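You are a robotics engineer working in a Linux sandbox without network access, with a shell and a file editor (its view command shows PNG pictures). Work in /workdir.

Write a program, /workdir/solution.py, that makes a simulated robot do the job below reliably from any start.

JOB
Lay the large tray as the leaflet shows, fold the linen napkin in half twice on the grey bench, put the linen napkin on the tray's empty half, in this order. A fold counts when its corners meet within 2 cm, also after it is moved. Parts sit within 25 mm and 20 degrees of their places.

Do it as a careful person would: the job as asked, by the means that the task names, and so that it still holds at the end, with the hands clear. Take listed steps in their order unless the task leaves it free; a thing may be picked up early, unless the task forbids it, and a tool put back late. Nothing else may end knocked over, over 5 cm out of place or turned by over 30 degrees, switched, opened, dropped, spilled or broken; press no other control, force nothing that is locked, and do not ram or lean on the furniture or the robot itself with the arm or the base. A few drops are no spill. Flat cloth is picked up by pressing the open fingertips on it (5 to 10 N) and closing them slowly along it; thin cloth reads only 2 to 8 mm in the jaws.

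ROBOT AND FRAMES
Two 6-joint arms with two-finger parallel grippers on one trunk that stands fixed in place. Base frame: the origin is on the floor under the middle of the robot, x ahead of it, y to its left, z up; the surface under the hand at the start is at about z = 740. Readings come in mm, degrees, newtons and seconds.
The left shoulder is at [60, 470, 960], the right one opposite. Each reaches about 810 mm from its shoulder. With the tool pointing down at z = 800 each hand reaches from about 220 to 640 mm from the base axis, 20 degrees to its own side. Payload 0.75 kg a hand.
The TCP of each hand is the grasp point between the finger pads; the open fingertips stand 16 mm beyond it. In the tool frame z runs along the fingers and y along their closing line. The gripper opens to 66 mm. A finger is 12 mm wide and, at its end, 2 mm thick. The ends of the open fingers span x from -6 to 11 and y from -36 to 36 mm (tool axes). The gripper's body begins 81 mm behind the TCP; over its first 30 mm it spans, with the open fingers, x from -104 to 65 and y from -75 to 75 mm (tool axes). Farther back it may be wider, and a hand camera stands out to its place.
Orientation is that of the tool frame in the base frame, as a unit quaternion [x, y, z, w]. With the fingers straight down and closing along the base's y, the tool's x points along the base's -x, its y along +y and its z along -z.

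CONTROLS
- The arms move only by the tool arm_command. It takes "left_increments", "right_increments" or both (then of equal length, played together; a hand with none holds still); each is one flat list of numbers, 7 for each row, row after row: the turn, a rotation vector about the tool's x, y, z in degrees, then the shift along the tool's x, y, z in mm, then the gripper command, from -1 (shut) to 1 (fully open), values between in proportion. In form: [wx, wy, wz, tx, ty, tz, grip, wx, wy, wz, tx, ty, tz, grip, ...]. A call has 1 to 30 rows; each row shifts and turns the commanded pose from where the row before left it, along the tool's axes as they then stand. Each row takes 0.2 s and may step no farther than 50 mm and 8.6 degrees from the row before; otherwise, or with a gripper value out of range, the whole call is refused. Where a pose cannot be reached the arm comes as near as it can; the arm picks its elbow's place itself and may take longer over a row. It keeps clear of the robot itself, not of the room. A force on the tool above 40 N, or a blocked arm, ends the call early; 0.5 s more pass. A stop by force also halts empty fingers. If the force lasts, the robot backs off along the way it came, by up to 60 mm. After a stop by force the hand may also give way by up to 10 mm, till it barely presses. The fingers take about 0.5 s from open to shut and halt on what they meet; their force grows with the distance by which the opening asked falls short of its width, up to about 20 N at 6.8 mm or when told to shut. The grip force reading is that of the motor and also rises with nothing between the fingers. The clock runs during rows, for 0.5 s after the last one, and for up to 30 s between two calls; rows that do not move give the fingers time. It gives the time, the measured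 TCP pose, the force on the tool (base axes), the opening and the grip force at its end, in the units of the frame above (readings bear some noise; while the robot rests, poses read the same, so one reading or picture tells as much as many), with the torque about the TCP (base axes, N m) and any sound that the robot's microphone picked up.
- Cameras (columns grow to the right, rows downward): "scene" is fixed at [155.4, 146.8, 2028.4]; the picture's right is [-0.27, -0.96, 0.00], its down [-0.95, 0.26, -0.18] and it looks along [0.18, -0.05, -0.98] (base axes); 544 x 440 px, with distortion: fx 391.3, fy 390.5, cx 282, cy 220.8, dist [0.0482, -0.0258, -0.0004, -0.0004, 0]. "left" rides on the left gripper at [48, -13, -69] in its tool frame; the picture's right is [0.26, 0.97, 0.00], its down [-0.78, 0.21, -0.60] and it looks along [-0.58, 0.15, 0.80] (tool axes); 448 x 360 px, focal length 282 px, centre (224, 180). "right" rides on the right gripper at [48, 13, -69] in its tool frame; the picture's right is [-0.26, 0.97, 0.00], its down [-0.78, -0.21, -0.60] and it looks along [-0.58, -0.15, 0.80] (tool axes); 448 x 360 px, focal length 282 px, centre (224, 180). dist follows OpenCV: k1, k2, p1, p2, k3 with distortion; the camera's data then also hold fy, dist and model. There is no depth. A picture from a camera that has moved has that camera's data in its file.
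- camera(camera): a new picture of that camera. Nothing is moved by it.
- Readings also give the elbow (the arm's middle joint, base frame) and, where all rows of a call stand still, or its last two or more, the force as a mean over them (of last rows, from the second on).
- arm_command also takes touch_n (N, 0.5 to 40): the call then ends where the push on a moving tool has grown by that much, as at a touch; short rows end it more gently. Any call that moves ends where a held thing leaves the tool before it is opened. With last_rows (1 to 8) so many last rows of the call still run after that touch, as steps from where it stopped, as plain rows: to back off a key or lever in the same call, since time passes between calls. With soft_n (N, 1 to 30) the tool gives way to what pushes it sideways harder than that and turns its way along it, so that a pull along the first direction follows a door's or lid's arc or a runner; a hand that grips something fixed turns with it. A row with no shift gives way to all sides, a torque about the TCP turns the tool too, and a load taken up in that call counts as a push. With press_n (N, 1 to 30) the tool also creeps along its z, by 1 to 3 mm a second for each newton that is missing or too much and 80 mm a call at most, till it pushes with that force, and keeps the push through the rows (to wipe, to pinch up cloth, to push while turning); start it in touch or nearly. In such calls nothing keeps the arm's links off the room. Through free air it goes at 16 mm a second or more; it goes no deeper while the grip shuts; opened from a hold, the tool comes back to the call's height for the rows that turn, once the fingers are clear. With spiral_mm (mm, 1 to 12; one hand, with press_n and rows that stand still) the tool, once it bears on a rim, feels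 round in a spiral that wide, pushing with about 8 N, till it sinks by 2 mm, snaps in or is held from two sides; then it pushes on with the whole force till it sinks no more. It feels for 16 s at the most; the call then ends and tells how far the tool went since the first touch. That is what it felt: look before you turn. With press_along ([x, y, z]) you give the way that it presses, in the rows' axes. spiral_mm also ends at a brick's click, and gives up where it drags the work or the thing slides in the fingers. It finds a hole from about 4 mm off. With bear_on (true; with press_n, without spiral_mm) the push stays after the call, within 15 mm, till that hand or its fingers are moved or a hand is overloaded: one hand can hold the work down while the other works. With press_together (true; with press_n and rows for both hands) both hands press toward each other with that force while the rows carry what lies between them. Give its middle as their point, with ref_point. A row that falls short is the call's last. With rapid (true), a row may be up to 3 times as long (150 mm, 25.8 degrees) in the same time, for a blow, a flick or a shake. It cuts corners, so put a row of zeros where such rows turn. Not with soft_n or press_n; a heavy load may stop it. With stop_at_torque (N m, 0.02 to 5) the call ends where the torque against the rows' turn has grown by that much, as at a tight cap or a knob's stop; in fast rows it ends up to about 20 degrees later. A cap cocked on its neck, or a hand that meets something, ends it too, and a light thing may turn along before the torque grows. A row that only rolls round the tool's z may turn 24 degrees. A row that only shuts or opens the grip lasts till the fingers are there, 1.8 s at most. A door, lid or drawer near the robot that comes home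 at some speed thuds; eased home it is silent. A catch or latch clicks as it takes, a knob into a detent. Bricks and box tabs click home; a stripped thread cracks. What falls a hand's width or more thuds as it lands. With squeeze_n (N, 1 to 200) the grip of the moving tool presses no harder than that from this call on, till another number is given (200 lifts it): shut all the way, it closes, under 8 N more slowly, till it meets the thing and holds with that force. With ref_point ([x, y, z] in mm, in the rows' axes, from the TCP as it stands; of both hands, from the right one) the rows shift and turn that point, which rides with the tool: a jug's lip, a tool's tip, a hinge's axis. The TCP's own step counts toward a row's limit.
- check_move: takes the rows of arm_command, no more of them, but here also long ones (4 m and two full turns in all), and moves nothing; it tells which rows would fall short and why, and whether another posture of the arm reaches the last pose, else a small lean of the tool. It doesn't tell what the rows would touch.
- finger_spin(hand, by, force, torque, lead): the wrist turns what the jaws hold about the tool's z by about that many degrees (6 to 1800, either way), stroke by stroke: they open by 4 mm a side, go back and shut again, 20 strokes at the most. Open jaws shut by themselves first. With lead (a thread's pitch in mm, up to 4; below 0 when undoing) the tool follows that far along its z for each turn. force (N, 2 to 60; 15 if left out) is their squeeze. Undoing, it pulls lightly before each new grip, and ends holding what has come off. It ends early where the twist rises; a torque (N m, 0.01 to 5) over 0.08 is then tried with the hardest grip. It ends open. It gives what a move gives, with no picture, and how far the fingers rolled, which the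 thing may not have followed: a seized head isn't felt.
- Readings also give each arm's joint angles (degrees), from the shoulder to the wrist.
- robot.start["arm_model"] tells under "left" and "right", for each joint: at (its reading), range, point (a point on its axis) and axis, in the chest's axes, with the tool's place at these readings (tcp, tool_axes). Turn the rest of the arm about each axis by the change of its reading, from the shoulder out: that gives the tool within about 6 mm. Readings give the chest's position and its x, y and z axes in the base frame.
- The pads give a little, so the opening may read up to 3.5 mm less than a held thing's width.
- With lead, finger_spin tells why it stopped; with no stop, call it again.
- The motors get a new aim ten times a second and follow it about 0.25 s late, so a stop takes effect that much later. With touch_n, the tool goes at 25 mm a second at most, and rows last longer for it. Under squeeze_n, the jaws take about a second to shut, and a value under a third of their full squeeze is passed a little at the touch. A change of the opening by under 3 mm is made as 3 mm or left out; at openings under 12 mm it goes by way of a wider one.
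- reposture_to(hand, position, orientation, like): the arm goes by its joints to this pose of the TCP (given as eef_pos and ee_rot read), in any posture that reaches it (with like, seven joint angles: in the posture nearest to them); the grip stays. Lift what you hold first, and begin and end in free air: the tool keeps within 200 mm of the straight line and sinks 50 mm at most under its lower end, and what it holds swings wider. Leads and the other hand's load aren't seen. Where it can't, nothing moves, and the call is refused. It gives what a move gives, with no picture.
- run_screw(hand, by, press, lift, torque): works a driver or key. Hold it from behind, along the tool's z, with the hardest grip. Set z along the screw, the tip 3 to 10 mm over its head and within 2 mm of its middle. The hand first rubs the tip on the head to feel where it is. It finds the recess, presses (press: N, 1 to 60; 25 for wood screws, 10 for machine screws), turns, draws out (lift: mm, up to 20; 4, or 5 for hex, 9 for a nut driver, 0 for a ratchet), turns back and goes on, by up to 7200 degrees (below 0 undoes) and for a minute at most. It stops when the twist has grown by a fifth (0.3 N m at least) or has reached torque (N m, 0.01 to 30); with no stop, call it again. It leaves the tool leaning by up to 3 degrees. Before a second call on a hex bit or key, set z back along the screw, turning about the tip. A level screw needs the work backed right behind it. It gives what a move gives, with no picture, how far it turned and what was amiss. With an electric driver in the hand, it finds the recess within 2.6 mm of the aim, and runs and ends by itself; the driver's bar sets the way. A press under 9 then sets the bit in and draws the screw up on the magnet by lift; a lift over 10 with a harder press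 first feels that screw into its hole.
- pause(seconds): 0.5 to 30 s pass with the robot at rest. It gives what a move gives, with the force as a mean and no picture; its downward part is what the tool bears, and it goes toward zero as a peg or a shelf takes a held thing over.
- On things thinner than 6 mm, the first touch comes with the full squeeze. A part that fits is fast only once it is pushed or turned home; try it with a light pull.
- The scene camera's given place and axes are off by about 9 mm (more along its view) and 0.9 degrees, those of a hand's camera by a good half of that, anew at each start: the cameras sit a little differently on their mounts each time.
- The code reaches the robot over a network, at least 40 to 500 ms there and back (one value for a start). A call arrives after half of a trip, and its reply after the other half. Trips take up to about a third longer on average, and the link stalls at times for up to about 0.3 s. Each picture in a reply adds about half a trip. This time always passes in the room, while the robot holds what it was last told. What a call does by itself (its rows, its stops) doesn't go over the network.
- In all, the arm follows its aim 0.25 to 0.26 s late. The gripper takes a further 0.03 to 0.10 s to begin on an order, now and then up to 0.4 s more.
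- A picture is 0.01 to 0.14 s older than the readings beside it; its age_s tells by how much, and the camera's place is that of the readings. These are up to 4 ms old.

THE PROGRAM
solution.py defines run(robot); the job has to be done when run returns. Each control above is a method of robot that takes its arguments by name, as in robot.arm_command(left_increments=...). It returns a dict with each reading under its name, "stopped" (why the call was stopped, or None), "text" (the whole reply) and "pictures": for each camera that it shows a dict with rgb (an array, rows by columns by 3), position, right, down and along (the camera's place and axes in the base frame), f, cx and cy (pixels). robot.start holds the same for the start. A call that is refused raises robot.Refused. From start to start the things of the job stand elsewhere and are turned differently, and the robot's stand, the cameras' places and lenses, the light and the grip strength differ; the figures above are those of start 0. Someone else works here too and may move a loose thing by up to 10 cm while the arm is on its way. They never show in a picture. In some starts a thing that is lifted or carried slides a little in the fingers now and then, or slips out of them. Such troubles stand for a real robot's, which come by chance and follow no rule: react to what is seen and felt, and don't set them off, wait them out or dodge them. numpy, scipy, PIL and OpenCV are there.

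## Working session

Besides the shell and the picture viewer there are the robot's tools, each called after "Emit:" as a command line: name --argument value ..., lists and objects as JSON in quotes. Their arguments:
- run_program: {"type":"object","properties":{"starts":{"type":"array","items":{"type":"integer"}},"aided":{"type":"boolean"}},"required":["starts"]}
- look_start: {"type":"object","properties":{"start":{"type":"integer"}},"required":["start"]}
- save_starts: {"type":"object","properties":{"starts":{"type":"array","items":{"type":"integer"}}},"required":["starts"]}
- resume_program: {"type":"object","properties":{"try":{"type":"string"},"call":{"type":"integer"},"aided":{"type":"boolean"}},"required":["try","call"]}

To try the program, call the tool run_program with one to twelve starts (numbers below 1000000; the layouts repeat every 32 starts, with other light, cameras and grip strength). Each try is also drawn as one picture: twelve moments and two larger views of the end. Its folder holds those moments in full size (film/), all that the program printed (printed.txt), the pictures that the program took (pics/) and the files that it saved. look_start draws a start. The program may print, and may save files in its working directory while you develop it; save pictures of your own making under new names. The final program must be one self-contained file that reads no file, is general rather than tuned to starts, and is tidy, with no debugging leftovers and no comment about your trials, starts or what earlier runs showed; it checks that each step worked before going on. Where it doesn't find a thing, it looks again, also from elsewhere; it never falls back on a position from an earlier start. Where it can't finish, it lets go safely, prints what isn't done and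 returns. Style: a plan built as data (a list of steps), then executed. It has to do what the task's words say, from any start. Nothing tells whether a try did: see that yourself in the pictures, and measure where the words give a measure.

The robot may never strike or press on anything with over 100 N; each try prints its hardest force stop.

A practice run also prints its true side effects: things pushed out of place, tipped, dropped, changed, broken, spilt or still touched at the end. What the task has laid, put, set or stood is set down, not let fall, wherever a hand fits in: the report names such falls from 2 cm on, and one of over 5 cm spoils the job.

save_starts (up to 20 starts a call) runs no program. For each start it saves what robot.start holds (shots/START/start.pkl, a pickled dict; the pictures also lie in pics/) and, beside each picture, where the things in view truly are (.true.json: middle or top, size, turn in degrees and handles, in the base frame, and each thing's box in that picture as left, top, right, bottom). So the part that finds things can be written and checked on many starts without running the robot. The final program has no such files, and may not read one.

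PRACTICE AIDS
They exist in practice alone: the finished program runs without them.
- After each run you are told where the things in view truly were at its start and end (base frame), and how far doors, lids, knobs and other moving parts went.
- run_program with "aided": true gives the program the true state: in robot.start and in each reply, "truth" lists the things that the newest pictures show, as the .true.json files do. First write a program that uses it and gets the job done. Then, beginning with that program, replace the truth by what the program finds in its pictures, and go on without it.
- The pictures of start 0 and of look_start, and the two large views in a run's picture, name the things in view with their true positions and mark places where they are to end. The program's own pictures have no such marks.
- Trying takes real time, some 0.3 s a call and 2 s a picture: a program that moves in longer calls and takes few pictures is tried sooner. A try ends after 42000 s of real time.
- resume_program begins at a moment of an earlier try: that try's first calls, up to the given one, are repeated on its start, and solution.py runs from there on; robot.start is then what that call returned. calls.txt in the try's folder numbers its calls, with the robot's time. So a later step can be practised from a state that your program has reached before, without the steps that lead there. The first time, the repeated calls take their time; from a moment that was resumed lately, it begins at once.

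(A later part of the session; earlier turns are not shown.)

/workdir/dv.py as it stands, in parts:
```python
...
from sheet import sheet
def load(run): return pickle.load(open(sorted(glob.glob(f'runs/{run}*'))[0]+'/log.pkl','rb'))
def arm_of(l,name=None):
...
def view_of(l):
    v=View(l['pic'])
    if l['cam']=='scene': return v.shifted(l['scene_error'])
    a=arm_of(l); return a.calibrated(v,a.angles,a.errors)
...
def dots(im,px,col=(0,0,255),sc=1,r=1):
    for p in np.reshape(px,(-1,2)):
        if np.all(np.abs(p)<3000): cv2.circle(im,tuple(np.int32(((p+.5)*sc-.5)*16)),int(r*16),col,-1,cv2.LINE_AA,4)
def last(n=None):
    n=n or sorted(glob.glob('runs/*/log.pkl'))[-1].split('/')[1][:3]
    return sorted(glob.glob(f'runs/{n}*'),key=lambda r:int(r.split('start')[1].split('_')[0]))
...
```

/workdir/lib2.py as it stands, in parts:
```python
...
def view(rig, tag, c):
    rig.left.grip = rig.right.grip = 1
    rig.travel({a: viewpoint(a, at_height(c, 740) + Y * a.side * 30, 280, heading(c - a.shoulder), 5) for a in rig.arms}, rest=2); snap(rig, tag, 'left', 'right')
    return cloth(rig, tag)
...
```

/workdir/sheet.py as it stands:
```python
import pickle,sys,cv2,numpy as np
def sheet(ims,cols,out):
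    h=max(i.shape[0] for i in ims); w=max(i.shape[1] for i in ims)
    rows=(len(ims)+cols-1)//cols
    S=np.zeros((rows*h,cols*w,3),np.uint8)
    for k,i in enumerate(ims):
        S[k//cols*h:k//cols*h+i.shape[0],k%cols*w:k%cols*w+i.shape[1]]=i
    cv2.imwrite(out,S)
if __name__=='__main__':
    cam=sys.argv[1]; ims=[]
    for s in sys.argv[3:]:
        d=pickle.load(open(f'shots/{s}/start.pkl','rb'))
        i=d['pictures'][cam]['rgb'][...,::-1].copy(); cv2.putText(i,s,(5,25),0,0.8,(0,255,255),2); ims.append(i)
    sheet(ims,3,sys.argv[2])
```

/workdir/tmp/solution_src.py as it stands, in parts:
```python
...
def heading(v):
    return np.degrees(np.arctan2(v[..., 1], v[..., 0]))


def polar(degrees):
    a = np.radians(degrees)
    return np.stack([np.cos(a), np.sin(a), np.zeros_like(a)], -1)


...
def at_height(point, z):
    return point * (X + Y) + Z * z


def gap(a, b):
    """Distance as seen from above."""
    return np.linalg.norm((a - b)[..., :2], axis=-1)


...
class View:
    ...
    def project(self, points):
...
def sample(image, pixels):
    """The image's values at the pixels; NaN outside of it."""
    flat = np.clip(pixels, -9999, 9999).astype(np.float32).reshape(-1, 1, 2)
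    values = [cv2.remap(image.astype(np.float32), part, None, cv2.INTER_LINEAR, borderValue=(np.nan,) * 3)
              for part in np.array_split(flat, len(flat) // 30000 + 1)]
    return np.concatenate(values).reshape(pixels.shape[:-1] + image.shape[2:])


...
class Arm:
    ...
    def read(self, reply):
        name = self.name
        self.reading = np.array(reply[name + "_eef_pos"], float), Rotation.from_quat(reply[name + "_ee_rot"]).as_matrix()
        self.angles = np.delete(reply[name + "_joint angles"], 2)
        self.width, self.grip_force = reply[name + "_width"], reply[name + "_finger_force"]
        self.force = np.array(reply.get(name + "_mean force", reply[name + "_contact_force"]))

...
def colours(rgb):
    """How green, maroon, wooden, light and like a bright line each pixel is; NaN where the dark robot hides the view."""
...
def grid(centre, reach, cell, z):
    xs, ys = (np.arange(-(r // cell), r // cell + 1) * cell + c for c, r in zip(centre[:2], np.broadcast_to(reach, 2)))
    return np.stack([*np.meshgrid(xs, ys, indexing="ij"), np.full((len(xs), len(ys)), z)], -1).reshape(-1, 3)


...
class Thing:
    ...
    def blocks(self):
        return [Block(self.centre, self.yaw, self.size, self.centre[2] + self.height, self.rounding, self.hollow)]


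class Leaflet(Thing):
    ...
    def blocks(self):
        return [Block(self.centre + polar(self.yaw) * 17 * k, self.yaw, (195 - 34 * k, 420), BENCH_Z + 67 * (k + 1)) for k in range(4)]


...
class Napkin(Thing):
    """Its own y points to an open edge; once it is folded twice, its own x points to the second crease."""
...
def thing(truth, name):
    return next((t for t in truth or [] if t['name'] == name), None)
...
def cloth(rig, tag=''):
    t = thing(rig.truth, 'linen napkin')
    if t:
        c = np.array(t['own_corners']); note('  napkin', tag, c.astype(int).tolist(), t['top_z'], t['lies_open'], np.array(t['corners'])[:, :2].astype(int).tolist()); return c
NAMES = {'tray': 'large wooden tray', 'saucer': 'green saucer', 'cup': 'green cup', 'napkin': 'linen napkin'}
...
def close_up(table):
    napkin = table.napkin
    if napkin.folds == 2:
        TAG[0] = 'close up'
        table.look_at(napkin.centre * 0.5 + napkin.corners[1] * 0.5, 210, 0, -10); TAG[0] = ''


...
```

View /workdir/tmp/a.png

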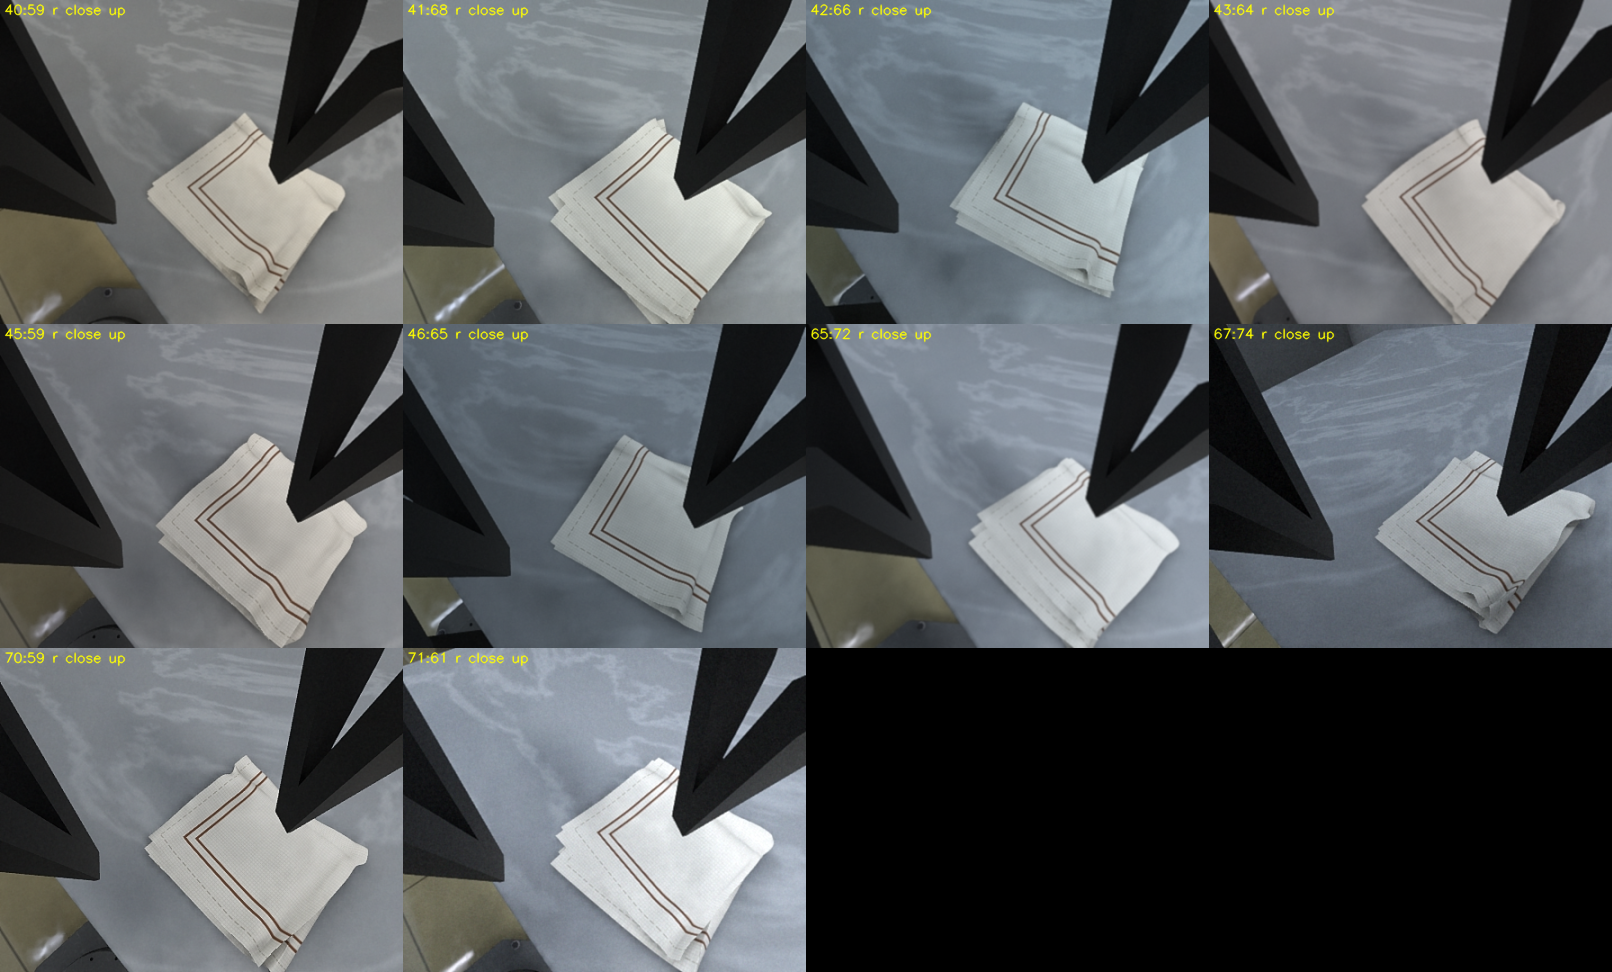

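```bash
cd /workdir; cat exp28.py; cat exp27.py; cat sw.py
```

```text
NAMES = {'tray': 'large wooden tray', 'saucer': 'green saucer', 'cup': 'green cup'}
def true_see(self, th, view=None, reach=0, truth=None):
    if __name__ == 'sol' and th.centre is not None: return True
    t = thing(truth or self.rig.truth, NAMES.get(th.name, th.name))
    h = thing(truth or self.rig.truth, "tray's empty half")
    if not t and h and th.name == 'tray': t = dict(centre=A(h['top']) - Y * 83, yaw=-90, foot_top_z=[740])
    if not t: note('unseen', th.name); return th.centre is not None
    c, yaw = A(t['centre']), t['yaw']; z = t['foot_top_z'][0]
    if th.name == 'cup': c = c - polar(yaw) * CUP_OFF
    elif th.name == 'sugar sachet':
        th.standing = t['tilt'] > 45 and t['tilt'] < 135; yaw += 90; z = 740 if th.standing else z
    elif th.name != 'saucer': yaw += 90
    th.centre, th.yaw = at_height(c, z), wrap(yaw); return True
CUP_OFF = 16.5
Table.see = true_see
_snap = snap
def snap(rig, tag, *cams):
    _snap(rig, tag, *cams)
    if CURRENT:
        t = thing(rig.truth, CURRENT[0]); note('REL', tag, t and [t[k] for k in ('centre', 'yaw', 'tilt', 'foot_top_z')])
CURRENT = []
@dev
def run(robot):
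    rig = setup(robot); table = Table(rig)
    table.park(*rig.arms); snap(rig, 'start', 'scene')
    for th in table.things:
        true_see(table, th) or true_see(table, th, truth=robot.start['truth'])
    if table.tray.centre is None: table.tray.centre = A([440, -365, 740.])
    table.front = table.tray.centre[0] - 190
    table.locate(table.tray); tray = table.tray
    for th, place in ((table.saucer, lambda: (tray.spot(88, 33), 0)), (table.cup, lambda: (table.saucer.centre + Z * 4, tray.yaw + 180)), (table.sachet, lambda: (tray.spot(84, -81), tray.yaw + 90))):
        CURRENT[:] = [NAMES.get(th.name, th.name)]
        try: bring(table, th, place)
        except Trouble as e: note('TROUBLE', e)
        note('RESULT', th.name, rig.reply['time_s'])
    TAG[0] = 'final'; table.look_at(tray.centre, 0, 350); table.park(*rig.arms); snap(rig, 'final', 'scene')
def lays(xs, ys, kinds): return A([(x, y, *k) for x in xs for y in ys for k in kinds], float)
def report(rig, tag, c, f, ahead):
    u = np.cross(Z, ahead); note('REL', tag, I((c - f) @ ahead), I((c - f) @ u), I(c[:, 2] - 740))
@dev
def run(robot):
    rig = setup(robot); n = rig.start_no; l, r = rig.arms
    v = [0, 1, 32, 33, 64, 65, 96, 97, 128, 129, 11, 43].index(n)
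    w1, force, w2 = [40, 36, 40, 44][(v + v // 4) % 4], 11, [46, 52, 60][v // 4]; glide, taut, low = [85, 115][(v // 2) % 2], [1, 4][(v + v // 2 + v // 4) % 2], [9, 13][v % 2]
    note('variant', w1, w2, glide, taut, low)
    rig.travel({a: (vec(400, a.side * 250, 960), tool(-a.side * 60)) for a in rig.arms})
    tray, front, blocks = scene_blocks(rig); c = at_height(cloth(rig), 740); goal = tray + Y * 83
    f1, f2 = Fold(124, w1, 60, 7), Fold(50, w2, glide, low)
    def second(middles, angles, aheads):
        e = [f2.pinch_eases(a, middles, angles + 90, blocks).max(1) for a in rig.arms]; return np.minimum(*e), np.zeros(len(angles))
    f1.plan(rig, c.mean(0), 90 + wrap(heading(c[0] - c[1]) - 90, 90), lays(range(360, 461, 15), range(20, 240, 20), [(a, -1) for a in (5, 15, 25, 35)]), blocks, front, second)
    d = polar(f1.angle - 90); held = f1.take(rig, force); snap(rig, 'shut1', 'left', 'right'); c = cloth(rig)
    note('REL asym1', *[round((c[i] + c[j] - 2 * tip_of(a.pose)) @ d) for a, i, j in ((l, 0, 3), (r, 1, 2))])
    if len(held) < 2: raise Trouble('missed')
    f1.hang(rig); snap(rig, 'hang1', 'right'); note('REL widths', l.width, r.width)
    f1.lay(rig); mid = f1.end - f1.ahead * 48; u = polar(f1.end_angle); q = A([mid + u * a * 140 + f1.ahead * b * 70 for a, b in ((1, -1), (-1, -1), (-1, 1), (1, 1))]); pretend(rig, q[[0, 1, 1, 0]], q)
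    c = view(rig, 'end1', mid); o = outline(rig)
    u = unit(at_height(c[0] + c[3] - c[1] - c[2], 0)); across = np.cross(Z, u); m = at_height(c.mean(0), 740)
    crease, free = np.sort((o - m) @ across)[2:].mean(), np.sort((c - m) @ across)[2:].mean()
    note('RESULT1', I(gap(c[[0, 1]], c[[3, 2]])), 'width', round(crease), 'length', I(gap(c[[0, 3]], c[[1, 2]])), thing(rig.truth, 'linen napkin')['lies_open'])
    f2 = Fold(48, w2, glide, low, taut)
    def third(middles, angles, aheads):
        e = [r.slack(*tip_pose((middles + aheads * k + Z * z)[:, None], leaning(aheads, lean)[:, None] @ tool(heading(aheads)[:, None] + 90 * np.sign(aheads[:, :1]), vec(10, 20, 30, 40)))) for k, z, lean in ((35, 0, 5), (60, 35, 15))]
        e = np.min(e, 0).max(1) + 2
        return e, -np.abs(wrap(heading(aheads) + 90)) / 40
    f2.plan(rig, m + across * (free + 13 + 48), heading(across), lays(range(380, 481, 15), range(-40, 120, 20), [(75, 1), (90, 1)]), blocks, front, third)
    held = f2.take(rig, force); snap(rig, 'shut2', 'left', 'right'); c = cloth(rig); note('REL asym2', *[round((c[i] + c[j] - 2 * tip_of(r.pose)) @ u) for i, j in ((0, 1), (3, 2))])
    if len(held) < 2: raise Trouble('missed')
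    f2.hang(rig); snap(rig, 'hang2', 'right'); note('REL widths', l.width, r.width)
    f2.lay(rig); mid = f2.end - f2.ahead * 44; q = square(mid, f2.end_angle, 140); pretend(rig, q[[2] * 4], q)
    c = view(rig, 'end2', mid); o = at_height(outline(rig), 740)
    note('RESULT2', spread(c), thing(rig.truth, 'linen napkin')['lies_open'])
    d = f2.ahead; m = o.mean(0); edge = m + d * np.sort((o - m) @ d)[2:].mean(); s, w = 34, 44
    path, e = carry_path(r, edge - d * (s - w / 2), d, goal - Y * 36, blocks[1:])
    if e < 2: raise Trouble('carry')
    r.grip = w / 33 - 1; rig.travel({l: (vec(400, 330, 960), tool(-60)), r: (path[0][0] + Z * 70, path[0][1])})
    pinch(rig, {r: (path[0][0] + Z * 2, path[0][1])}, w, 5); snap(rig, 'shut3', 'right')
    rig.follow({r: path[1:]}, step=16); snap(rig, 'laid3', 'right'); note('REL carried', spread(cloth(rig)), r.width)
    rig.jaws([r], 16); p, m = path[-1]; rig.follow({r: [(p - Y * 22 + Z * 4, m), (p - Y * 22 + Z * 80, m)]}, step=10)
    r.grip = 1; rig.travel({r: viewpoint(r, goal, 280, 0, 5)}, rest=2); snap(rig, 'end3', 'right'); c = cloth(rig); t = thing(rig.truth, 'linen napkin')
    note('RESULT3', spread(c), I(A(t['centre']) - goal), t['lies_open'])
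# compact list of see / ERR / hover notes per start
import sys,glob,re
from dv import last
for r in last(sys.argv[1]):
    s=r.split('start')[1]
    if len(sys.argv)>3 and s not in sys.argv[3].split(','): continue
    out=[]; pic=''
    for l in open(r+'/notes.txt'):
        w=l.split()
        if not w: continue
        if w[0]=='pic': pic=w[1]+w[2][0]; continue
        if re.search(sys.argv[2],l): out.append(pic+' '+re.sub(r'\s+',' ',l.strip()).replace('[ ','[').replace(' ]',']').replace('sugar ','').replace('. ',' ')[:150]); pic=''
    print('==',s,' |'.join(out))
```

```bash
cd /workdir && cat > t29.py <<'EOF'
# tips at the open corner from the close-ups
from dv import *
import re,json
def tips(self, view):
    corner = self.corners[1]
    points = grid(corner, 48, 0.5, corner[2] - 1).reshape(193, 193, 3)
    white = sample(np.where(np.isnan(view.colours["light"]), np.nan, cv2.GaussianBlur(view.rgb.min(2), (0, 0), 0.6)), view.project(points))
    beside = self.blocks()[0].beside(points)
    parts = ndimage.label(white > (np.nanmedian(white[beside < -8]) + np.nanpercentile(white[beside > 12], 75)) / 2)[0]
    cloth = ndimage.binary_fill_holes(parts == np.bincount(parts[parts > 0]).argmax())
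    share = ndimage.gaussian_filter(np.where(np.isnan(white), np.nan, cloth), 5, truncate=2)
    tips = points[cloth & (share < 0.37) & (gap(points, corner) < 36)]
    return tips, white, cloth, points
ims=[]
for r in last(sys.argv[1]):
    s=r.split('start')[1]; L=pickle.load(open(r+'/log.pkl','rb')); N=open(r+'/notes.txt').read().split('\n')
    pos={int(l.split()[1]):k for k,l in enumerate(N) if l.startswith('pic ')}
    for i,l in enumerate(L):
        if l['tag']!='close up': continue
        c=A(json.loads([x for x in N[:pos[i]] if x.startswith('corners')][-1][8:].split(']] ')[0]+']]'))
        n=Napkin(); n.folds=2; n.corners=np.c_[c,np.full(4,742.5)]; n.centre=at_height(n.corners.mean(0),740); n.yaw=heading(c[0]-c[1]+c[3]-c[2])
        v=view_of(l); t,white,cl,pts=tips(n,v)
        across=polar(n.yaw+45); k=t@across; a,b=t[k.argmin()],t[k.argmax()]
        own=A(thing(l['truth'],'linen napkin')['own_corners']); B=np.c_[across,polar(n.yaw+135)]
        print(s,'seen',((b-a)@B).round(),round(gap(a,b)),'true',((own[np.argsort(own@across)]-a)@B).round().astype(int).tolist(),round(pdist(own).max()))
        im=cv2.cvtColor(np.nan_to_num(white).astype(np.uint8),cv2.COLOR_GRAY2BGR); im=cv2.resize(im,None,fx=2,fy=2,interpolation=cv2.INTER_CUBIC)
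        px=lambda p:((p-pts[0,0])[...,[1,0]]*2)
        cs=cv2.findContours(cv2.resize(cl.astype(np.uint8),None,fx=2,fy=2,interpolation=cv2.INTER_NEAREST),cv2.RETR_EXTERNAL,cv2.CHAIN_APPROX_NONE)[0]; cv2.drawContours(im,cs,-1,(255,128,0),1)
        dots(im,px(t),(0,0,255),2,1); dots(im,px(own),(0,200,0),2,2.5); cv2.putText(im,s,(4,14),0,0.5,(0,255,255),1); ims.append(im)
sheet(ims,5,'tmp/a.png')
EOF
python3 t29.py 031
```

```text
Traceback (most recent call last):
  File "/workdir/t29.py", line 23, in <module>
    across=polar(n.yaw+45); k=t@across; a,b=t[k.argmin()],t[k.argmax()]
                                              ~~~~~~~~^^
ValueError: attempt to get argmin of an empty sequence
```

View /workdir/tmp/a.png

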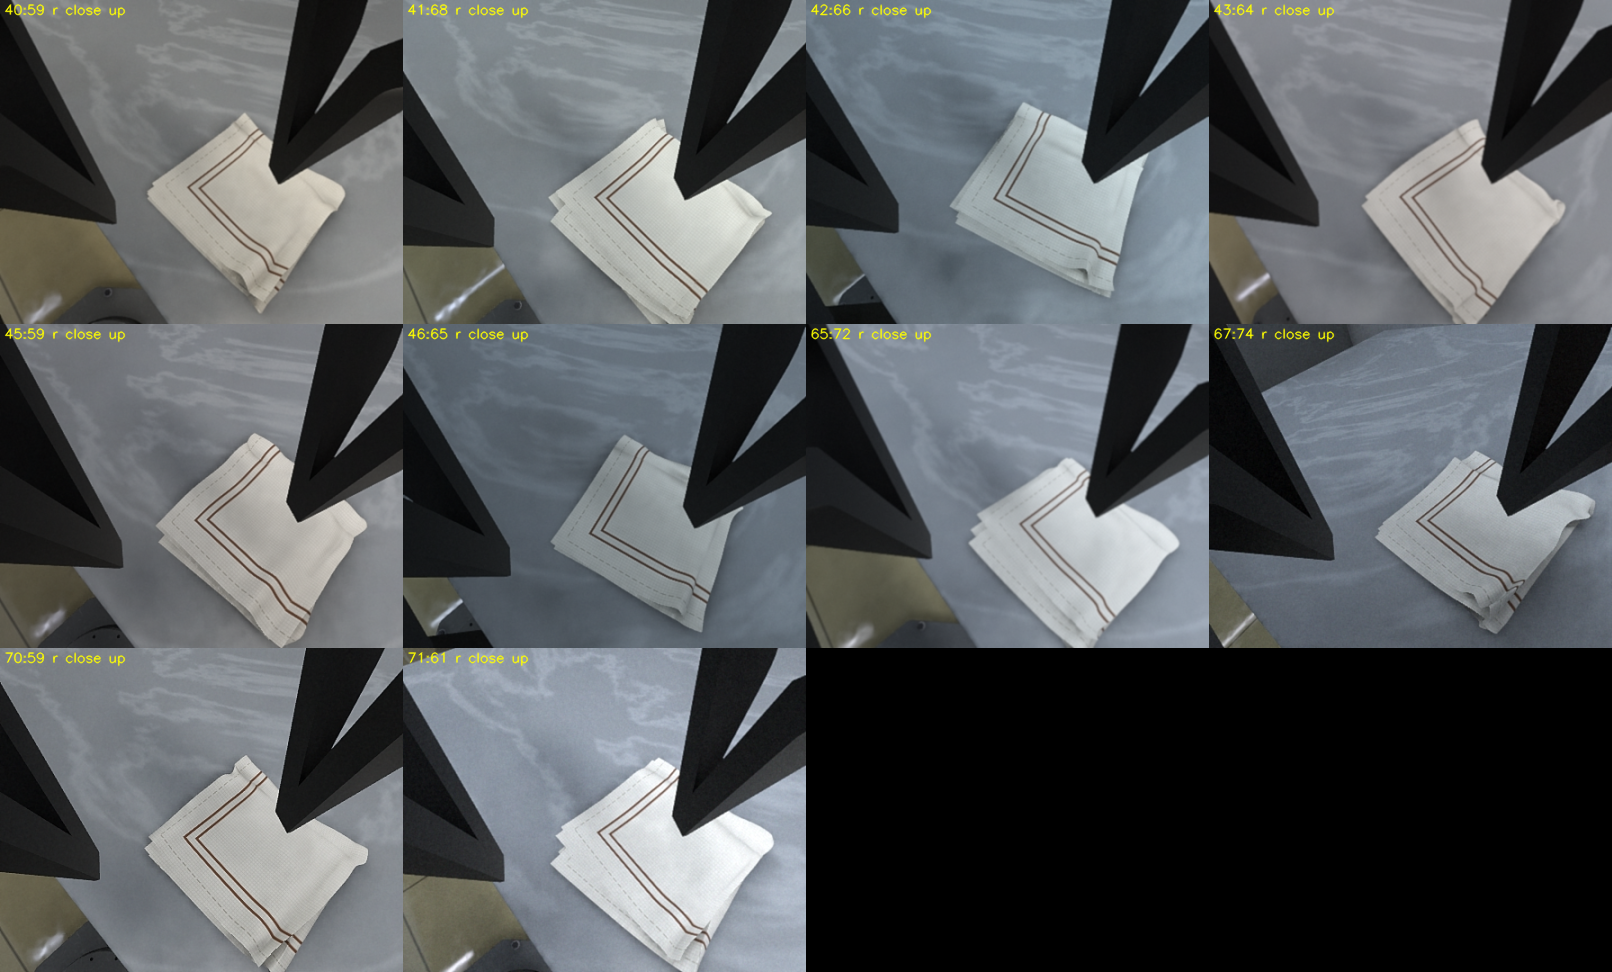

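```bash
cd /workdir && python3 - <<'EOF'
s=open('t29.py').read()
s=s.replace("share < 0.37","share < 0.42").replace("cloth), 5, truncate=2)","cloth), 6, truncate=2)").replace("    return tips, white","    print(np.nanmin(share[cloth]).round(2), end=' '); return tips, white")
open('t29.py','w').write(s)
EOF
python3 t29.py 031
```

```text
0.37 40 seen [15. -2.] 15 true [[-2, 2], [1, 2], [3, 3], [10, 0]] 13
0.29 41 seen [22.  5.] 22 true [[-1, 6], [19, 10], [20, 3], [21, 4]] 23
0.31 42 seen [16.  1.] 16 true [[2, 2], [6, 0], [12, -1], [15, 3]] 14
0.32 43 seen [11. -1.] 11 true [[-7, -52], [4, 2], [11, -5], [12, 0]] 56
0.29 45 seen [16.  4.] 17 true [[0, 5], [13, 8], [15, 6], [51, -49]] 74
0.33 46 seen [8. 1.] 8 true [[0, -6], [1, 0], [6, 0], [8, 1]] 10
0.32 65 seen [30. -2.] 30 true [[0, -2], [13, 0], [23, -10], [28, -2]] 28
0.34 67 seen [11. -0.] 11 true [[1, 1], [6, -1], [10, 1], [15, -3]] 15
0.28 70 seen [12. -3.] 12 true [[-9, 1], [-3, 3], [-3, 4], [8, 2]] 17
0.3 71 seen [34. -4.] 34 true [[7, -2], [18, -6], [31, -4], [38, -8]] 31
```

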